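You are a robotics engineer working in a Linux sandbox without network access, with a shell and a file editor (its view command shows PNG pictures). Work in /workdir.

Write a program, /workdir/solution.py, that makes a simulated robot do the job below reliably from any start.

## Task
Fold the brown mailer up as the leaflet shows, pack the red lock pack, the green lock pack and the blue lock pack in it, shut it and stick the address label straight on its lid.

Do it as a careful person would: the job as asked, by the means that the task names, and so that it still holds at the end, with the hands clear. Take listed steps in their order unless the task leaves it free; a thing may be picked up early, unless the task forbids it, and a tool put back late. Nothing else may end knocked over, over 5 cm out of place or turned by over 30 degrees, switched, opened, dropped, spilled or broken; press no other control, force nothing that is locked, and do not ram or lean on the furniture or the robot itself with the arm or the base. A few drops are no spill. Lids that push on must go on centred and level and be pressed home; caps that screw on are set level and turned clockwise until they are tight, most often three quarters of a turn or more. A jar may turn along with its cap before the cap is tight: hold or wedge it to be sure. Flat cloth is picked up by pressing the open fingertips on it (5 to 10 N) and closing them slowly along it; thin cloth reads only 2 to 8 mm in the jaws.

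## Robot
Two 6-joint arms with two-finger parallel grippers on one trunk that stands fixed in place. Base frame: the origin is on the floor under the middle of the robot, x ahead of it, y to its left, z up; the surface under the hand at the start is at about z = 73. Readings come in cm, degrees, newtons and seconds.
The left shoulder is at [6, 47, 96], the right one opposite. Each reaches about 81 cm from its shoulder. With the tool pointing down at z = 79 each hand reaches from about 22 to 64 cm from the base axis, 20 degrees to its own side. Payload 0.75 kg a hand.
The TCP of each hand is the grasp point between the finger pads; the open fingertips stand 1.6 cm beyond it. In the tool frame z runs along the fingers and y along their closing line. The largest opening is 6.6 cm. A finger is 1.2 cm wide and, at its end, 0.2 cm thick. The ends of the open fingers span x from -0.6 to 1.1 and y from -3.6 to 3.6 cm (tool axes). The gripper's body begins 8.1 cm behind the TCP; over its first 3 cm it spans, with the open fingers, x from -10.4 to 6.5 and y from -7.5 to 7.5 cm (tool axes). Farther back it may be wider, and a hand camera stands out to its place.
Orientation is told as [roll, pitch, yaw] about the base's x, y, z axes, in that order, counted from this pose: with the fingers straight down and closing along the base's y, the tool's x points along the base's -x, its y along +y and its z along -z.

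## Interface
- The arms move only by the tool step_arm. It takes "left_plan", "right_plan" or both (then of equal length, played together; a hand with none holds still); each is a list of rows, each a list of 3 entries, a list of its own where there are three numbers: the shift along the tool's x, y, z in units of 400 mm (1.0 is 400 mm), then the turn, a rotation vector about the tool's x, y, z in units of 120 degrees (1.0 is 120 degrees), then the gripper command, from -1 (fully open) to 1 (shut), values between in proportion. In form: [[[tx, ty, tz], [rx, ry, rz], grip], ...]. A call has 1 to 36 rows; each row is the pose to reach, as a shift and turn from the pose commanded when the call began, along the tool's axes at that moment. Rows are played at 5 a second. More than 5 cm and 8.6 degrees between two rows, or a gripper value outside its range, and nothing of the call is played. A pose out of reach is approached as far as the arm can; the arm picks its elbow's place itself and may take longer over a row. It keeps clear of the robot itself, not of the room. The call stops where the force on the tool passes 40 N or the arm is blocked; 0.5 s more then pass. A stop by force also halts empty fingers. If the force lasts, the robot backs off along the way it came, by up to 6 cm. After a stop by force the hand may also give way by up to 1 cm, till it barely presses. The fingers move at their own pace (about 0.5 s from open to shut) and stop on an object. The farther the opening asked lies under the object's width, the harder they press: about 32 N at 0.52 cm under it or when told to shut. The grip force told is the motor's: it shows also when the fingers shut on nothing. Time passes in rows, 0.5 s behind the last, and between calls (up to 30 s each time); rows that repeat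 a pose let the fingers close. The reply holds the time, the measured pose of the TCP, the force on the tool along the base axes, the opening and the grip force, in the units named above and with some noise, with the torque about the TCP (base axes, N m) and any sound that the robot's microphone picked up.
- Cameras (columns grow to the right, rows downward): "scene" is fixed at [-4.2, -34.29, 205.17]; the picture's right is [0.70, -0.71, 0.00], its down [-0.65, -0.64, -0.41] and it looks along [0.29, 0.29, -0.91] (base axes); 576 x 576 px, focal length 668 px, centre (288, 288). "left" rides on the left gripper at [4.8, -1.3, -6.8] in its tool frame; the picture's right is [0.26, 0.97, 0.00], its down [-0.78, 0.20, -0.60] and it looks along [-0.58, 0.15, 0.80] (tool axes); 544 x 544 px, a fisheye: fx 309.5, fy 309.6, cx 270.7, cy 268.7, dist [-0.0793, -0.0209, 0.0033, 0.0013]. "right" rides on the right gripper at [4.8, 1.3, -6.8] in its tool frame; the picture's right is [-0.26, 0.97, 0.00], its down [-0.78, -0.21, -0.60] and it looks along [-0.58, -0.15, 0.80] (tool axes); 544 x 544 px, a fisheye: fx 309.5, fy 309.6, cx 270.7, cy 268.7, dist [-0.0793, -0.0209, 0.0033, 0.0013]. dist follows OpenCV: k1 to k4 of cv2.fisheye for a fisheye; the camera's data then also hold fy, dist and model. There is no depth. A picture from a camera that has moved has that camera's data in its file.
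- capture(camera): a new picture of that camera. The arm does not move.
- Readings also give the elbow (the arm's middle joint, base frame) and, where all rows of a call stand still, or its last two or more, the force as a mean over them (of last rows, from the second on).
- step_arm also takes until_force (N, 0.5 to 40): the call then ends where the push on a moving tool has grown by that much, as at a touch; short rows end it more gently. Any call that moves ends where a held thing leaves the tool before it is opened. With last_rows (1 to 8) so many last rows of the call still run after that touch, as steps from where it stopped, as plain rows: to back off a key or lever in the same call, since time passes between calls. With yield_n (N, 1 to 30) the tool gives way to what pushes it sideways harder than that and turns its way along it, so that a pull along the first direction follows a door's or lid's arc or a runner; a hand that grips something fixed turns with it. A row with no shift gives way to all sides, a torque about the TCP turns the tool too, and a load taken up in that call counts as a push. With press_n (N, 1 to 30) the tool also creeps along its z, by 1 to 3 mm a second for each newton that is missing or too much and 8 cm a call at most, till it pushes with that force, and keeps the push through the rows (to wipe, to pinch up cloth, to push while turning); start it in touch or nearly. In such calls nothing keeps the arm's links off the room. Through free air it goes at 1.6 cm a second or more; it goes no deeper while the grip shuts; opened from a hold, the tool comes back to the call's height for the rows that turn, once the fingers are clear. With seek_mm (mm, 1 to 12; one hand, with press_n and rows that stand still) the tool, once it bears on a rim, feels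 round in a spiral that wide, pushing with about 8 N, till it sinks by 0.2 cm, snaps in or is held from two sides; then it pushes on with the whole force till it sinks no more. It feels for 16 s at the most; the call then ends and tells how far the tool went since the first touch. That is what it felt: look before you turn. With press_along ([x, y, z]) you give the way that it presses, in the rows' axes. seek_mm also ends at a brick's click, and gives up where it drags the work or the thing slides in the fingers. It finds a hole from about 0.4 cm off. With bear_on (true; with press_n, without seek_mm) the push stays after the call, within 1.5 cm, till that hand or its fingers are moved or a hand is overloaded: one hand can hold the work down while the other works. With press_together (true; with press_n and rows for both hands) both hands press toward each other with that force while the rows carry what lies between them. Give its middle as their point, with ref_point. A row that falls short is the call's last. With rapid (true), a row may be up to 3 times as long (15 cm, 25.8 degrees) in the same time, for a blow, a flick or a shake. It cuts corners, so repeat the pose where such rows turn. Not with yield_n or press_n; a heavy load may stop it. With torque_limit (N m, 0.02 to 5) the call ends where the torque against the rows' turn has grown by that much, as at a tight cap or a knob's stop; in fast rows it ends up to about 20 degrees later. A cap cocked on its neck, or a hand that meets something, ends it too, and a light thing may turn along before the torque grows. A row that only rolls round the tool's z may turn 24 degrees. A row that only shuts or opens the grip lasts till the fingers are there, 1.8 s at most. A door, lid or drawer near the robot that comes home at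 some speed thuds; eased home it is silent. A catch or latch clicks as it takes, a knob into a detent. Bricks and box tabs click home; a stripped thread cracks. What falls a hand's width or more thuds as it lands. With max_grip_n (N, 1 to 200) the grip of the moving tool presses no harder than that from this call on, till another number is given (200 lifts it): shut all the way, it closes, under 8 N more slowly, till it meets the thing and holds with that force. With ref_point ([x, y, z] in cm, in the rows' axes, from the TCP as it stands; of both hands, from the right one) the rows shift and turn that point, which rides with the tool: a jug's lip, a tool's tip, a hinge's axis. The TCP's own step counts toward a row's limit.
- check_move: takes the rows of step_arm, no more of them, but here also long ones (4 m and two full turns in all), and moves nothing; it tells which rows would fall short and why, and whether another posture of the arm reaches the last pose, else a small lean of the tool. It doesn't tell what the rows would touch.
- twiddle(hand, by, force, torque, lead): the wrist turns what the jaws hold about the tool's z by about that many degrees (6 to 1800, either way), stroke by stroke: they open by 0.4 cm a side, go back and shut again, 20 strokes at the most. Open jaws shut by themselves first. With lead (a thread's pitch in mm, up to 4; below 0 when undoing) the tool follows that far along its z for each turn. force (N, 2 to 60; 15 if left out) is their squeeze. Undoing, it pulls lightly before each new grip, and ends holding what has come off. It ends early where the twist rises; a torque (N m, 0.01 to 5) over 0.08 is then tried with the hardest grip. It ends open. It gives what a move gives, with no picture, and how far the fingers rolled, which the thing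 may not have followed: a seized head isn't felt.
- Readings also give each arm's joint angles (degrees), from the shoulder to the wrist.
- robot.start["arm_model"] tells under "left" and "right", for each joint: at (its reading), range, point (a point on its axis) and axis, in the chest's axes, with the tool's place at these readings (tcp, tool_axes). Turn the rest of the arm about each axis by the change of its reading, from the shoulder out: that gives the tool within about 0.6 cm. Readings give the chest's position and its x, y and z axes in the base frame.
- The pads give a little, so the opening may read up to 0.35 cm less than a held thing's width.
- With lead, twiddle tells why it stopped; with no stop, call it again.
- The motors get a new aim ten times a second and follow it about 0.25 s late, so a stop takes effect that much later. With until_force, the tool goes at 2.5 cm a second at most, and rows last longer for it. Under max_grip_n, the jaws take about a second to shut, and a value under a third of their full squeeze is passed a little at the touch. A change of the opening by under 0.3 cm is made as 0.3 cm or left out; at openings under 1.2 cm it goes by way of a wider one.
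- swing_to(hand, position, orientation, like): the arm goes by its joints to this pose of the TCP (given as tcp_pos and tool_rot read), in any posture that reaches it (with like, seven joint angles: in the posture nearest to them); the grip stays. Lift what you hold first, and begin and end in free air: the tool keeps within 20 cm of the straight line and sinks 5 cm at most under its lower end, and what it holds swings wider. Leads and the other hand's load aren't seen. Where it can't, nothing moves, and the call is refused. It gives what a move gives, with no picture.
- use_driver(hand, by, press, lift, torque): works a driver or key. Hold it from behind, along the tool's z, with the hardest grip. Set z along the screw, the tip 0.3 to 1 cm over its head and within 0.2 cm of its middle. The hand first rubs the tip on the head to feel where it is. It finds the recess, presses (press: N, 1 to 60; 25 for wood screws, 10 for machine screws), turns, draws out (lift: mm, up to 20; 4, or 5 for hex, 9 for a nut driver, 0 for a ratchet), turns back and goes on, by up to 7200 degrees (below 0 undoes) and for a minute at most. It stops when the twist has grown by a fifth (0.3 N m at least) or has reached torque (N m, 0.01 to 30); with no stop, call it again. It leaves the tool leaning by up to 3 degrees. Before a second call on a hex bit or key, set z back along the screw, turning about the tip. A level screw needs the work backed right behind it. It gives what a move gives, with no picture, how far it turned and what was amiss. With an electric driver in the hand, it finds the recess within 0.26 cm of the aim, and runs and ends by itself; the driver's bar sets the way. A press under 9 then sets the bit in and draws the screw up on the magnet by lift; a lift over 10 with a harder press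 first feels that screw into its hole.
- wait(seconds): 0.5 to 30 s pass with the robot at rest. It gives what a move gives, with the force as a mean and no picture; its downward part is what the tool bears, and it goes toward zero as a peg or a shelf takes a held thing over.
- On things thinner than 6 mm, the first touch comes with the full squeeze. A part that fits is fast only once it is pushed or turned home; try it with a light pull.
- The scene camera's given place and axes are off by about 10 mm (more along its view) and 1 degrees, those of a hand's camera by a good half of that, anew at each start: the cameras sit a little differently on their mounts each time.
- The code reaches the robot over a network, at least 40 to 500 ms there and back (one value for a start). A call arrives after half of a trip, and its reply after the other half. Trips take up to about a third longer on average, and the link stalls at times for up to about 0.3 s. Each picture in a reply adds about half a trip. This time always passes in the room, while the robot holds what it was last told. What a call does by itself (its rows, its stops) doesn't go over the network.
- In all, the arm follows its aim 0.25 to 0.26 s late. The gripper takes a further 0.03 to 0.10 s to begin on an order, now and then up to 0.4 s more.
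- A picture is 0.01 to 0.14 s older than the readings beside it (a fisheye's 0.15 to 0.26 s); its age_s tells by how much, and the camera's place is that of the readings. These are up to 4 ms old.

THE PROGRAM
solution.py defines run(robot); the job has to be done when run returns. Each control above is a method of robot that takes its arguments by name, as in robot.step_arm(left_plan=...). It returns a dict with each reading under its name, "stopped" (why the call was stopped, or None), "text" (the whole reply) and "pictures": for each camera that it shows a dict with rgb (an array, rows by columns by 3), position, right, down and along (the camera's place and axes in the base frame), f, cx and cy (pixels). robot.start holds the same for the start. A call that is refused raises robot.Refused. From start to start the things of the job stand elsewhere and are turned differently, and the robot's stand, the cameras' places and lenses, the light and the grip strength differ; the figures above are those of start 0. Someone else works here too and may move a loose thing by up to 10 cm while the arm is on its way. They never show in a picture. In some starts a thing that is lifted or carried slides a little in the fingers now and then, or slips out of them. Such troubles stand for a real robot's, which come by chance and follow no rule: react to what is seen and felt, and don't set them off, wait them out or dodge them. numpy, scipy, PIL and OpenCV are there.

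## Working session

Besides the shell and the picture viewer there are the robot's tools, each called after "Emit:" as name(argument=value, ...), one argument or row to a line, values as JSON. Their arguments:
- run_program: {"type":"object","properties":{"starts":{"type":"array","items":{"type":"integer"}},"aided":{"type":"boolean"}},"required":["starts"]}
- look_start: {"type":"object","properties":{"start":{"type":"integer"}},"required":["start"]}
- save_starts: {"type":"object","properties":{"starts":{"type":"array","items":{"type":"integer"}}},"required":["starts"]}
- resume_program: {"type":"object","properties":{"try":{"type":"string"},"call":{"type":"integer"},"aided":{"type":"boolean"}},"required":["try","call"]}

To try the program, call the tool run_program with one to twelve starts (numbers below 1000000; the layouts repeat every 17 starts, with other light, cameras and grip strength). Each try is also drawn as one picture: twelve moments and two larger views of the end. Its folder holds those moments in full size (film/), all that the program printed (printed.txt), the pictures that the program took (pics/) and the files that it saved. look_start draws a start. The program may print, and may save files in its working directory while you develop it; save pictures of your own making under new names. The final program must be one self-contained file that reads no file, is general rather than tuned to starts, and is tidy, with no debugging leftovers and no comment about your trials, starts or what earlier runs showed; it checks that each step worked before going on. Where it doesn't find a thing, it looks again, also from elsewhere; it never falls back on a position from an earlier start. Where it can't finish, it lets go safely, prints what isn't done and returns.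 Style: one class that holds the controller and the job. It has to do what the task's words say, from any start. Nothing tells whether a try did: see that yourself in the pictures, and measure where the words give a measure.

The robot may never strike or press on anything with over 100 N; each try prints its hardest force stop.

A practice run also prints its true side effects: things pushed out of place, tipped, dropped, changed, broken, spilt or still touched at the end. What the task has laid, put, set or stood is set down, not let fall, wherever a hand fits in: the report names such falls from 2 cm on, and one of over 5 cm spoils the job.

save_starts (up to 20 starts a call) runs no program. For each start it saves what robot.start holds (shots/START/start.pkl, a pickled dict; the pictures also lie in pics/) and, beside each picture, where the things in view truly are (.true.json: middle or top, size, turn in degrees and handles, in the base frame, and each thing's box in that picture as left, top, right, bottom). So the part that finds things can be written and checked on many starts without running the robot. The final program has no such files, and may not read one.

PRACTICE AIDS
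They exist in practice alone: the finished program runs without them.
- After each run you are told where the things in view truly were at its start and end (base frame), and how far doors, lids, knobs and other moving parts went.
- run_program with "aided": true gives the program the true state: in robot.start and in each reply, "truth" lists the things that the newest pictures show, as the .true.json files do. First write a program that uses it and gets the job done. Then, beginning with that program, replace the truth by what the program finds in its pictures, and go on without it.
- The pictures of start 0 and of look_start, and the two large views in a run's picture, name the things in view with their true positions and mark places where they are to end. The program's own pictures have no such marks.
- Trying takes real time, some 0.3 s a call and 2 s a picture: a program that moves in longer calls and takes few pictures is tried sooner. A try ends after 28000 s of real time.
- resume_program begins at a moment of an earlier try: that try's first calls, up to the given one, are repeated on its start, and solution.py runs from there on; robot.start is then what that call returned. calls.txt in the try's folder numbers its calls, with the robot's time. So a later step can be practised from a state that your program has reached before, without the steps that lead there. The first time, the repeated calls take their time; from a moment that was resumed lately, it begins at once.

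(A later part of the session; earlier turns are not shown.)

View /workdir/tmp/b.png

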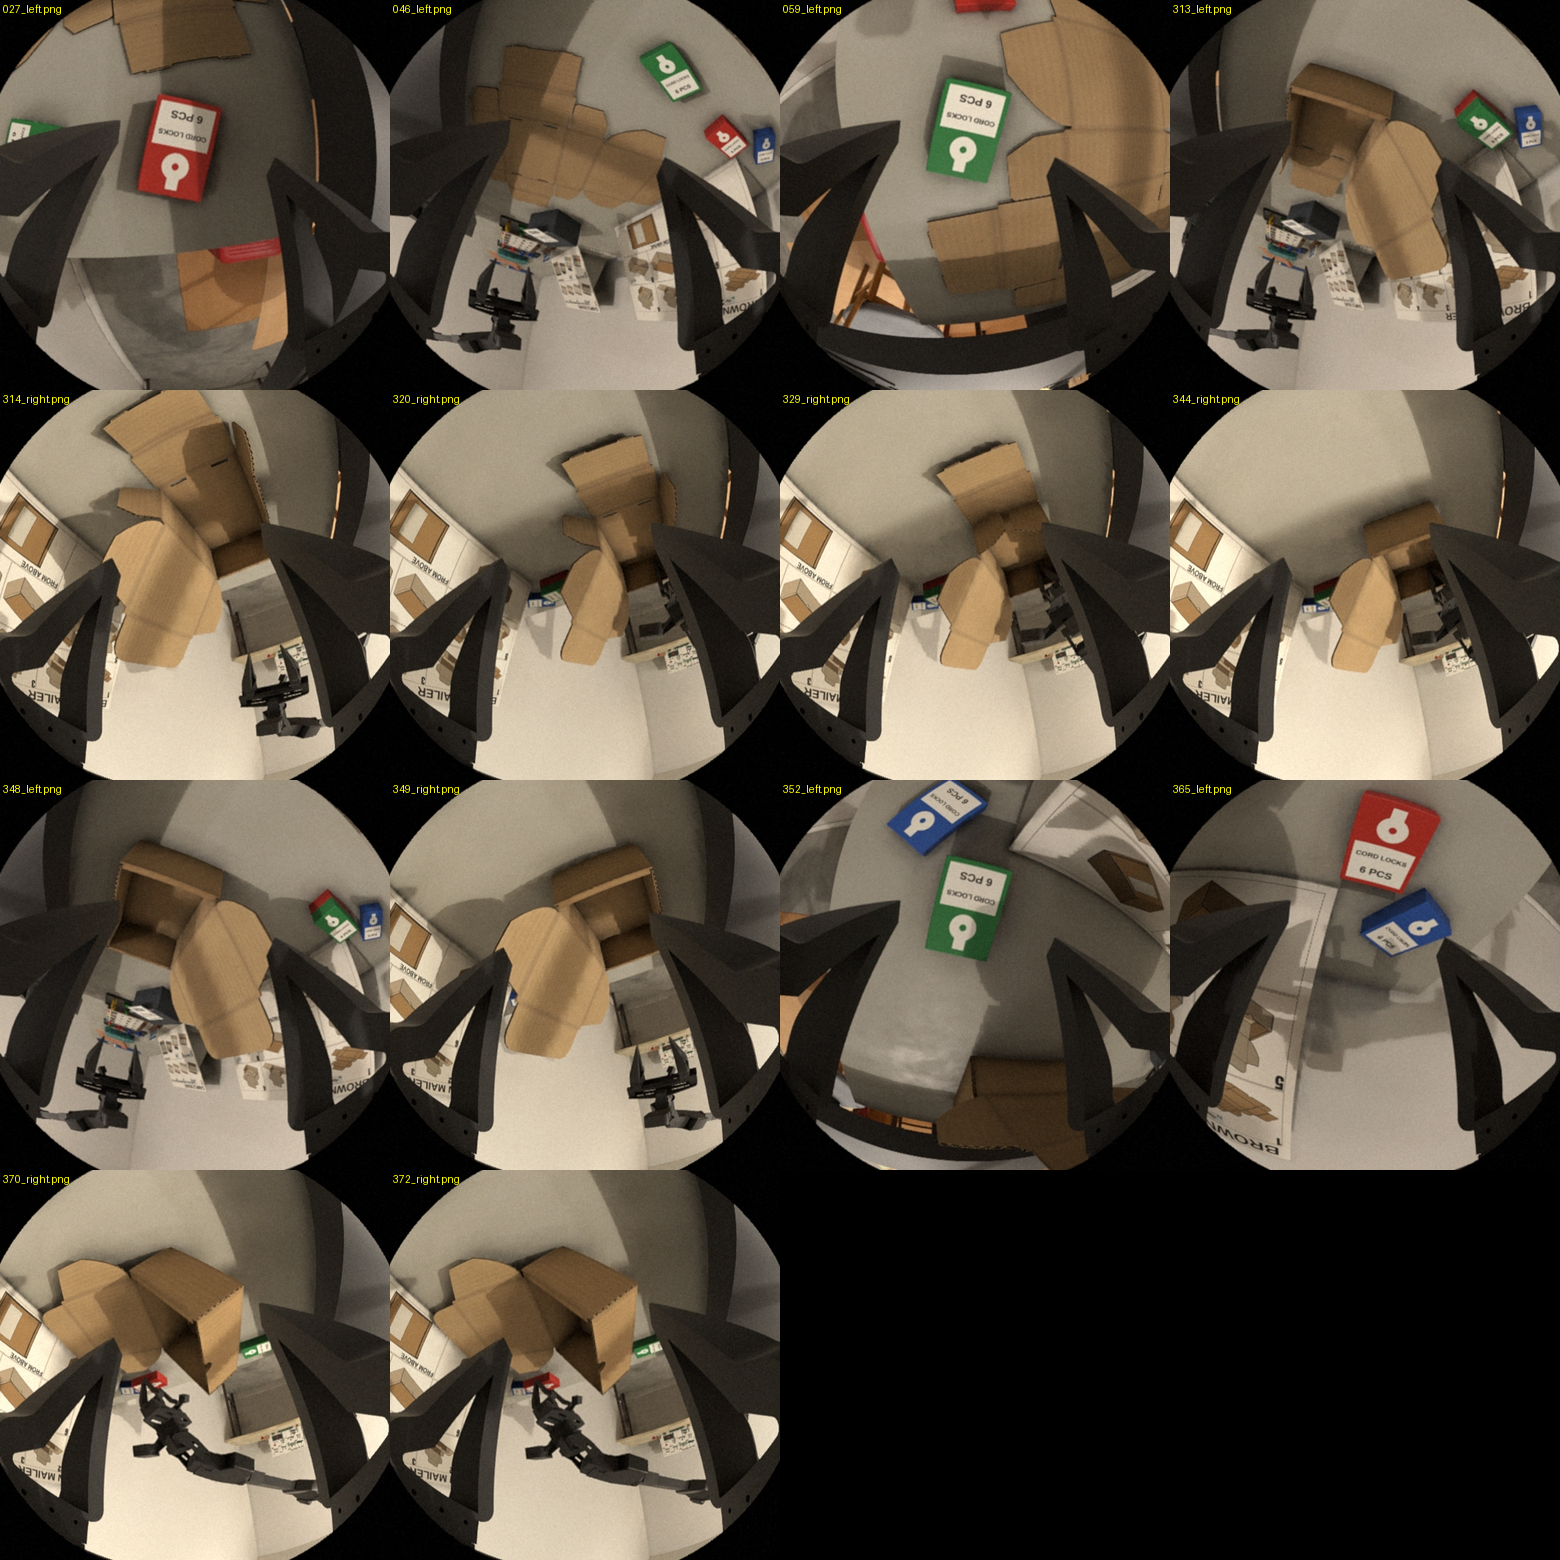

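```bash
cd /workdir && wc -l src/*.py solution.py && cat src/10_motion.py src/30_hands.py
```

```text
   140 src/00_head.py
   257 src/10_motion.py
   341 src/20_vision.py
   148 src/25_things.py
   124 src/30_hands.py
   222 src/40_packs.py
   288 src/50_fold.py
   170 src/60_shut.py
   137 src/70_label.py
   273 src/80_job.py
  2055 solution.py
  4155 total
class MailerJob:
    """Drives the two arms through the job and watches the work with the hand cameras."""

    def __init__(self, robot):
        self.robot = robot
        self.now = robot.start
        self.chain, self.mount, self.sent, self.aim, self.width = {}, {}, {}, {}, {}
        self.offset = {hand: np.zeros(6) for hand in SIDE}  # true joint angles less the read ones
        self.sag = {hand: 0.2 * np.eye(6)[1] for hand in SIDE}  # where the joints rest beside their command
        self.slack = {hand: np.zeros(6) for hand in SIDE}  # the side of its play each joint is driven on
        self.force = {hand: np.zeros(3) for hand in SIDE}  # what each fingertip is meant to push with
        self.bend = {hand: np.zeros(6) for hand in SIDE}  # how far that force bends the joints
        self.mount_error = {hand: frame() for hand in SIDE}
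        self.grey = {}
        self.box = on_table(28, 0, 0)
        self.fold = dict.fromkeys(NAMES, 0.0)
        self.line = 0.0  # the y on which the mailer is worked on
        self.leftmost = 0.0  # the greatest y on which a pack is known to have the table under it
        self.packs = {}
        self.label = None  # its pose on the feeder
        self.swing = frame()  # how the right hand is turned aside about the fingertip that holds the label
        self.clicks = 0
        self.prepare_blank()
        for hand in SIDE:
            self.chain[hand] = self.read_chain(robot.start['arm_model'][hand])
            self.mount[hand] = inverse(self.read_pose(hand)) @ self.camera_pose(robot.start['pictures'][hand])
            self.width[hand] = OPEN
            self.sent[hand] = self.read_pose(hand)
            self.aim[hand] = self.joints(hand)

    # ------------------------------------------------------------------ arms

    def read_chain(self, model):
        axes = unit(np.array(model['axis'])[JOINTS])
        chest = np.array(self.now['chest position'])
        tool = Rotation.from_matrix(np.array(model['tool_axes']).T).as_matrix()
        return dict(zero=np.array(model['at'])[JOINTS], limits=np.array(model['range'])[JOINTS],
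                    points=np.array(model['point'])[JOINTS] + chest, axes=axes,
                    cross=np.array([np.cross(np.eye(3), axis) for axis in axes]),
                    tool=frame(tool, np.array(model['tcp']) + chest))

    def forward(self, hand, joints, jacobian=False):
        chain = self.chain[hand]
        rotation, origin, points, axes = np.eye(3), np.zeros(3), [], []
        for point, axis, cross, angle in zip(chain['points'], chain['axes'], chain['cross'], joints - chain['zero']):
            points.append(rotation @ point + origin)
            axes.append(rotation @ axis)
            step = np.eye(3) + sin(angle) * cross + (1 - cos(angle)) * cross @ cross
            origin = origin + rotation @ (point - step @ point)
            rotation = rotation @ step
        pose = frame(rotation, origin) @ chain['tool']
        if not jacobian:
            return pose
        return pose, np.vstack([np.cross(axes, pose[:3, 3] - np.array(points)).T, np.transpose(axes)])

    def solve(self, hand, goal, joints=None):
        """Joint angles for a tool pose, as near to it as the arm gets with its elbow and wrist bent the usual way."""
        limits = self.chain[hand]['limits']
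        low = np.maximum(limits[:, 0] + 2, [-180, -180, 12, -160, 12, -180]) + self.offset[hand]
        high = np.minimum(limits[:, 1] - 1.5, [180, 180, 180, 160, 180, 180]) + self.offset[hand]
        if joints is None:
            joints = np.array([45, 25, 85, 0, 70, 45.0])
            twist = (inverse(self.forward(hand, joints)) @ goal)[:2, :2]
            spin = np.degrees(np.arctan2(twist[1, 0] - twist[0, 1], np.trace(twist)))
            joints[5] += spin * np.sign(self.chain[hand]['axes'][5] @ self.chain[hand]['tool'][:3, 2])
            tries = [self.solve(hand, goal, np.clip(joints + [0, 0, 0, 0, 0, lap], low, high))
                     for lap in (0, -360, 360) if abs(joints[5] + lap) < 260]
            return min(tries, key=lambda joints: np.dot(apart(self.forward(hand, joints), goal), [5, 1]))
        weight = np.array([1, 1, 1, 12, 12, 12])
        for _ in range(40):
            pose, jacobian = self.forward(hand, joints, True)
            miss = np.r_[goal[:3, 3] - pose[:3, 3], np.radians(turn_of(goal[:3, :3] @ pose[:3, :3].T))] * weight
            jacobian = jacobian * weight[:, None]
            pull = jacobian.T @ miss
            jacobian[:, ((joints <= low) & (pull < 0)) | ((joints >= high) & (pull > 0))] = 0
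            step = np.degrees(np.linalg.solve(jacobian.T @ jacobian + 0.3 * np.eye(6), jacobian.T @ miss))
            joints = np.clip(joints + step * min(1, 15 / (np.abs(step).max() + 1e-9)), low, high)
            if np.abs(step).max() < 0.01:
                break
        return joints

    def route(self, hand, way):
        """The waypoints, with more between them where a wide turn has to follow the wrist's own joints."""
        last, joints, route = (self.aimed(hand), self.width[hand]), self.aim[hand] + self.offset[hand], []
        for pose, width, force in way:
            goal = self.solve(hand, pose)
            count = int(np.abs(goal - joints)[3:].max() / 21) + 1
            for share in np.arange(1, count) / count:
                turned = self.forward(hand, joints + share * (goal - joints))[:3, :3]
                route.append((frame(turned, between(last[0], pose, share)[:3, 3]), last[1] + share * (width - last[1]), force))
            route.append((pose, width, force))
            last, joints = (pose, width), goal
        return route

    def read_pose(self, hand):
        return frame(tool_axes(self.now[hand + '_tool_rot']), self.now[hand + '_tcp_pos'])

    def joints(self, hand, pose=None):
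        """The joint angles as read, refined by the finer reading of the tool's pose."""
        goal = self.read_pose(hand) if pose is None else pose
        joints = np.array(self.now[hand + '_joint angles'])[JOINTS]
        weight = np.array([1, 1, 1, 20, 20, 20])
        for _ in range(4):
            pose, jacobian = self.forward(hand, joints, True)
            miss = np.r_[goal[:3, 3] - pose[:3, 3], np.radians(turn_of(goal[:3, :3] @ pose[:3, :3].T))] * weight
            jacobian = jacobian * weight[:, None]
            joints = joints + np.degrees(np.linalg.solve(jacobian.T @ jacobian + np.eye(6), jacobian.T @ miss))
        return joints

    def tool(self, hand):
        """Where the tool truly is."""
        return self.forward(hand, self.joints(hand) + self.offset[hand])

    def aimed(self, hand):
        """Where the tool was last meant to be."""
        return self.forward(hand, self.aim[hand] + self.offset[hand])

    def move(self, left=None, right=None, pace=3.0, touching=False, rest=0, **options):
        """Take the hands through their waypoints, each (pose, opening, force); False if that was cut short.

        In free air the way starts from the measured pose, and what is missed at its end
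        corrects the estimate of the sag.
        """
        ways = {hand: way if isinstance(way, list) else [way]
                for hand, way in (('left', left), ('right', right)) if way is not None}
        if not touching:
            self.restart(ways)
            ways = {hand: self.route(hand, way) for hand, way in ways.items()}
        last = {hand: (self.aimed(hand), self.width[hand], self.force[hand]) for hand in ways}
        rows = []
        for index in range(max(map(len, ways.values()))):
            goal = {hand: way[min(index, len(way) - 1)] for hand, way in ways.items()}
            gaps = np.array([[*apart(last[hand][0], goal[hand][0]), np.linalg.norm(goal[hand][2] - last[hand][2])]
                             for hand in ways])
            count = max(1, int(np.ceil((gaps / [pace, min(7.0, 6 * pace), 4.0]).max() - 0.02)))
            for share in np.arange(1, count + 1) / count:
                rows.append({})
                for hand in ways:
                    width, force = (a + share * (b - a) for a, b in zip(last[hand][1:], goal[hand][1:]))
                    rows[-1][hand] = self.lead(hand, between(last[hand][0], goal[hand][0], share), force), width
            last = goal
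        done = self.play(rows + rows[-1:] * rest, **options)
        if not done:
            self.push_on([hand for hand in SIDE if hand not in ways])
        elif not touching:
            for hand in ways:
                miss = np.clip(self.joints(hand) - self.aim[hand], -1, 1)
                self.sag[hand] = np.clip(self.sag[hand] + 0.25 * miss * np.abs(self.slack[hand]), -2, 2)
        return done

    def dwell(self, seconds):
        """Let time pass with the hands pushing as they do, also if their force stops the wait."""
        end = self.now['clock'] + seconds
        while self.now['clock'] < end - 1:
            self.now = self.robot.wait(seconds=end - self.now['clock'])
            if self.now['stopped']:
                self.sent = {hand: self.read_pose(hand) for hand in SIDE}
                self.push_on(SIDE, pace=0.6)

    def push_on(self, hands, **options):
        """After a stop: let these hands push again as they did, though less hard, and take the others as they are."""
        pushing = {hand: (self.aimed(hand), self.width[hand], 0.8 * self.force[hand]) for hand in hands if self.force[hand].any()}
        self.restart(SIDE)
        if pushing:
            self.move(**pushing, touching=True, **options)

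    def restart(self, hands):
        for hand in hands:
            self.aim[hand], self.force[hand], self.bend[hand] = self.joints(hand), np.zeros(3), np.zeros(6)

    def lead(self, hand, pose, force):
        """The command that brings the tool from its last aim to this true pose, pushing with this force.

        The joints are led by what the force bends them and by their friction's play.
        """
        joints = self.solve(hand, pose, self.aim[hand] + self.offset[hand]) - self.offset[hand]
        bend = self.forward(hand, joints, True)[1].T @ np.r_[force, np.cross(1.6 * pose[:3, 2], force)] / STIFFNESS
        step = joints + bend - self.aim[hand] - self.bend[hand]
        self.slack[hand] = np.clip(self.slack[hand] + step / 0.1, -1, 1)
        self.aim[hand], self.force[hand], self.bend[hand] = joints, force, bend
        lever = np.linalg.norm((pose[:3, 3] - 12 * pose[:3, 2] - self.chain[hand]['points'][1])[:2]) / 50
        shoulder = np.eye(6)[1] * (lever - 0.8)  # the shoulder sags and sticks more, the farther the arm reaches
        return self.forward(hand, joints + bend - self.sag[hand] - shoulder + (PLAY + 0.55 * shoulder) * self.slack[hand])

    def play(self, rows, resume=3, **options):
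        """Send rows of {hand: (command, opening)}, split to the limits of step_arm; False if they were cut short.

        Card that slides between the jaws stops a call as a lost thing does, so the rows go on after such a stop.
        """
        last, steps = {hand: self.sent[hand] for hand in rows[0]}, []
        for row in rows:
            gaps = np.array([apart(last[hand], row[hand][0]) for hand in row])
            count = max(1, int(np.ceil((gaps / [4.8, 8.4]).max())))
            steps += [{hand: (between(last[hand], pose, (k + 1) / count), width) for hand, (pose, width) in row.items()}
                      for k in range(count)]
            last = {hand: row[hand][0] for hand in row}
        idle = {hand: (self.sent[hand], self.width[hand]) for hand in SIDE if hand not in last}
        for first in range(0, len(steps), 36):
            part, plans = steps[first:first + 36], {}
            for hand in last:
                shifts = [(inverse(self.sent[hand]) @ row[hand][0], row[hand][1]) for row in part]
                plans[hand + '_plan'] = [[(shift[:3, 3] / 40).tolist(), (turn_of(shift[:3, :3]) / 120).tolist(),
                                          float(np.clip(1 - 2 * width / OPEN, -1, 1))] for shift, width in shifts]
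            self.now = self.robot.step_arm(**plans, **options)
            self.clicks += self.now['text'].count('click')
            for hand in last:
                self.sent[hand], self.width[hand] = part[-1][hand]
                if f'{hand} hand out of reach' in self.now['text']:
                    self.restart([hand])
                    self.sent[hand] = self.lead(hand, self.tool(hand), np.zeros(3))
            if self.now['stopped']:  # a stop takes the commands of both hands back to where they are
                self.sent = {hand: self.read_pose(hand) for hand in SIDE}
            lost = re.search(r'in row (\d+).*left the tool', self.now['text'])
            if lost and resume:
                rest = steps[first + int(lost[1]) - 1:]
                return (not idle or self.play([idle], resume - 1)) and self.play(rest, resume - 1, **options)
            if self.now['stopped'] or 'out of reach' in self.now['text']:
                return False
        return True

    def go(self, left=None, right=None, within=0.25, **options):
        """Move through free air, then take up what the hands still miss."""
        ways = {hand: way if isinstance(way, list) else [way]
                for hand, way in (('left', left), ('right', right)) if way is not None}
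        done = self.move(**ways, **options)
        for _ in range(2):
            off = {hand: way[-1] for hand, way in ways.items() if apart(self.tool(hand), self.aimed(hand))[0] > within}
            if done and off:
                done = self.move(**off)
        return done

    def grip(self, hand, width, **options):
        self.play([{hand: (self.sent[hand], width)}] * 3, **options)

    def tip(self, hand, point, angles, width=0.0, finger=0, place=None, force=(0, 0, 0)):
        """The waypoint that puts a fingertip on a point of the box frame (Y toward this hand's side).

        The angles are the wrist's lean toward its own side, its lean ahead and its spin. Finger -1
        is the one on the hand's own side at no spin, 1 the other, 0 the middle between them.
        """
        s = -SIDE[hand]
        rotation = Rotation.from_euler('XYZ', np.multiply(angles, [s, 1, s]), degrees=True).as_matrix() @ DOWN
        end = [0.25, s * finger * (width / 2 + 0.1), 1.6]
        pose = frame(rotation, np.array(point, float) * [1, -s, 1] - rotation @ end)
        place = self.box if place is None else place
        return place @ pose, width, place[:3, :3] @ np.multiply(force, [1, -s, 1])

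    def tip_at(self, hand, finger=0):
        """Where that fingertip is, in the same terms."""
        s = -SIDE[hand]
        end = [0.25, s * finger * (self.now[hand + '_width'] / 2 + 0.1), 1.6]
        return carry(inverse(self.box) @ self.tool(hand), end) * [1, -s, 1]

    def shifted(self, hand, shift, width=None, force=(0, 0, 0)):
        """The waypoint that lies this far, in base axes, from the last aim."""
        return frame(None, shift) @ self.aimed(hand), self.width[hand] if width is None else width, np.array(force, float)


    # ------------------------------------------------------------------ common moves

    def home(self, hand):
        """Beside and above the mailer, with all of it in the hand camera's view."""
        return self.tip(hand, [2, 18, 20], [25, 0, 80], OPEN, place=on_table(max(31, self.box[0, 3]), self.line, 0))

    def park(self, *hands):
        self.move(**{hand: self.home(hand) for hand in hands or SIDE}, pace=4.0, rest=1)

    def rise(self, hand, height=4.0, width=None):
        self.move(**{hand: self.shifted(hand, height * UP, width)}, touching=True)

    def hand_points(self, pose, width=OPEN):
        """Points all over a hand at this pose."""
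        shares = np.linspace(0, 1, 5)[:, None, None, None]
        return carry(pose, np.concatenate([(block[:, None] * shares + block[None] * (1 - shares)).reshape(-1, 3)
                                           for block in self.hand_blocks(width)]))

    def strain(self, hand, pose, width=OPEN, margin=2.6):
        """How far a pose lies out of the arm's easy reach or too near the platform, in cm."""
        joints = self.solve(hand, pose)
        distance, angle = apart(self.forward(hand, joints), pose)
        beyond = self.hand_points(pose, width)[:, ::2] - PLATFORM
        gap = (np.linalg.norm(np.maximum(beyond, 0), axis=1) + np.minimum(beyond.max(1), 0)).min()
        cramped = np.maximum([22 - joints[2], 22 - joints[4], abs(joints[5]) - 160], 0).sum() / 10
        return distance + angle / 5 + cramped + max(0, margin - gap)

    def feeder_gap(self, pose):
        """How far an open hand at this pose keeps from the label's feeder."""
        x, y, z = self.hand_points(inverse(self.label) @ pose).T
        return np.max([np.abs(x - 2.7) - 7.2, np.abs(y) - 6, z], 0).min()

    def free_views(self):
        """New pictures from the hands that neither hold nor press anything."""
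        return [self.picture(hand) for hand in SIDE if self.width[hand] > OPEN - 0.1 and not self.force[hand].any()]

    def fit_mailer(self, views, fold, loose, wide):
        """How much of the mailer's outline fits the views, and its place and creases; searched for nearby or widely."""
        box, fold = self.box, dict(fold)
        for reach, grain in [(12, 2.0)] * wide + [(4, 1.0)]:
            box = self.search(views, fold, box, reach, np.arange(-2, 2.1, 0.5 / grain) * reach * grain, grain)
            for name in loose:
                fold[name] = self.scan(views, box, fold, name, loose[name]) if loose[name] > 9 else fold[name]
        box, fold, _, edges = self.track(views, box, fold, {name: min(span, 12) for name, span in loose.items()})
        say('   fit',wide,round(edges['good'][edges['free']].mean(),2),box[:2,3],round(fold['lid']))
        return edges['good'][edges['free']].mean(), box, fold

    def look(self, loose=None, views=None, doubts=()):
        """Follow the box and its loose creases (name: how far off it may be) in new pictures.

        Each doubt holds other angles that some creases may have; they are tried unless the outline fits very well.
        """
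        loose = loose or {}
        for least in (0.55, 0.48):
            views = views or self.free_views()
            fits = [self.fit_mailer(views, self.fold, loose, False)]
            if fits[0][0] < (0.85 if doubts else 0.55):
                fits += [self.fit_mailer(views, {**self.fold, **doubt}, {'back': 12, 'lid': 12, **loose}, True)
                         for doubt in ({}, *doubts)]
            share, box, fold = max(fits, key=lambda fit: fit[0])
            if share > least:
                self.box, self.fold = box, fold
                return
            self.park(*[view['hand'] for view in views])
            views = None
        raise Failed('the mailer was lost from sight')

    def near(self, place, distance, angle):
        """Whether the box is this near to a place."""
        return np.max(np.divide(apart(self.box, place), [distance, angle])) < 1

    def hold(self, hand, point, angles, press=16, above=5.0):
        """Press the card on the table with the shut fingertips."""
        self.move(**{hand: [self.tip(hand, [*point, z], angles) for z in (above, 1.2)]})
        self.move(**{hand: [self.tip(hand, [*point, CARD], angles, force=-force * UP) for force in (0, press)]},
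                  pace=1.0, touching=True)

    def clamp(self, hand, point=(0.5, 20), width=OPEN, press=20):
        """Press this hand's side wall on the table with both open fingertips, so that the blank cannot turn."""
        def at(tilt, height, force=0):
            return self.tip(hand, [*point, height], [10, tilt, -90], width, force=-force * UP)

        self.move(**{hand: [at(4, 6), at(4, 1.5)]})
        heights = []
        for tilt in (4, -4):
            self.move(**{hand: [at(tilt, 0.55), at(tilt, 0.55, 10)]}, pace=1.0, touching=True)
            heights.append(min(self.tip_at(hand, finger)[2] for finger in (-1, 1)))
        tilt = np.clip(np.degrees((heights[1] - heights[0]) / (width + 0.2)), -3, 3)
        self.move(**{hand: at(tilt, np.mean(heights), press)}, touching=True)
        say('   clamp',hand,np.round(heights,2),round(tilt,1),[round(self.tip_at(hand,f)[2],2) for f in (1,-1)],self.now[hand+'_contact_force'],self.now[hand+'_torque'])

    def unhold(self, hand, shift=(0, 0, 5)):
        self.move(**{hand: [self.shifted(hand, 0.3 * UP), self.shifted(hand, shift)]}, touching=True)

    def drag(self, goal, press):
        """Slide the blank to a place under one fingertip of each hand; False if they dug in."""
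        def at(hand, share, height, force=(0, 0, 0)):
            return self.tip(hand, [*spot, height], [0, 0, 0], place=between(start, goal, share))[0], 0.0, np.array(force, float)

        spot, start, ways = (9, 12) if self.fold['back'] < 15 else (1, 18.5), self.box, {}
        self.move(**{hand: [at(hand, 0, height) for height in (6, 1.2)] for hand in SIDE})
        self.move(**{hand: [at(hand, 0, CARD, -force * UP) for force in (0, 10)] for hand in SIDE}, pace=1.0, touching=True)
        for hand in SIDE:
            card, along = self.tip_at(hand)[2], unit((at(hand, 1, 0)[0] - at(hand, 0, 0)[0])[:3, 3])
            ways[hand] = [at(hand, share, card, 6 * along - press * UP) for share in (0, 0.33, 0.67, 1)]
        say('   touch',[round(self.tip_at(h)[2],2) for h in SIDE],[self.now[h+'_contact_force'] for h in SIDE])
        done = self.move(**ways, pace=1.2, touching=True)
        say('   drag',press,[round(self.tip_at(h)[2],2) for h in SIDE],[self.now[h+'_contact_force'] for h in SIDE])
        self.box = goal if done else between(start, goal, 0.5)
        self.move(**{hand: [self.shifted(hand, z * UP) for z in (0.5, 6)] for hand in SIDE}, touching=True)
        return done

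    def bring(self, x, within=0.7):
        """Slide the mailer square in front of the robot, this far ahead."""
        goal, press = on_table(x, self.line, 0), 8
        for _ in range(7):
            if self.near(goal, within, 3 * within):
                return
            done = self.drag(goal, press)
            self.park()
            self.look({'back': 12, 'lid': 12} if self.fold['back'] > 15 else {})
            press += 2 if done else -2
        raise Failed('the mailer could not be brought into place')
```

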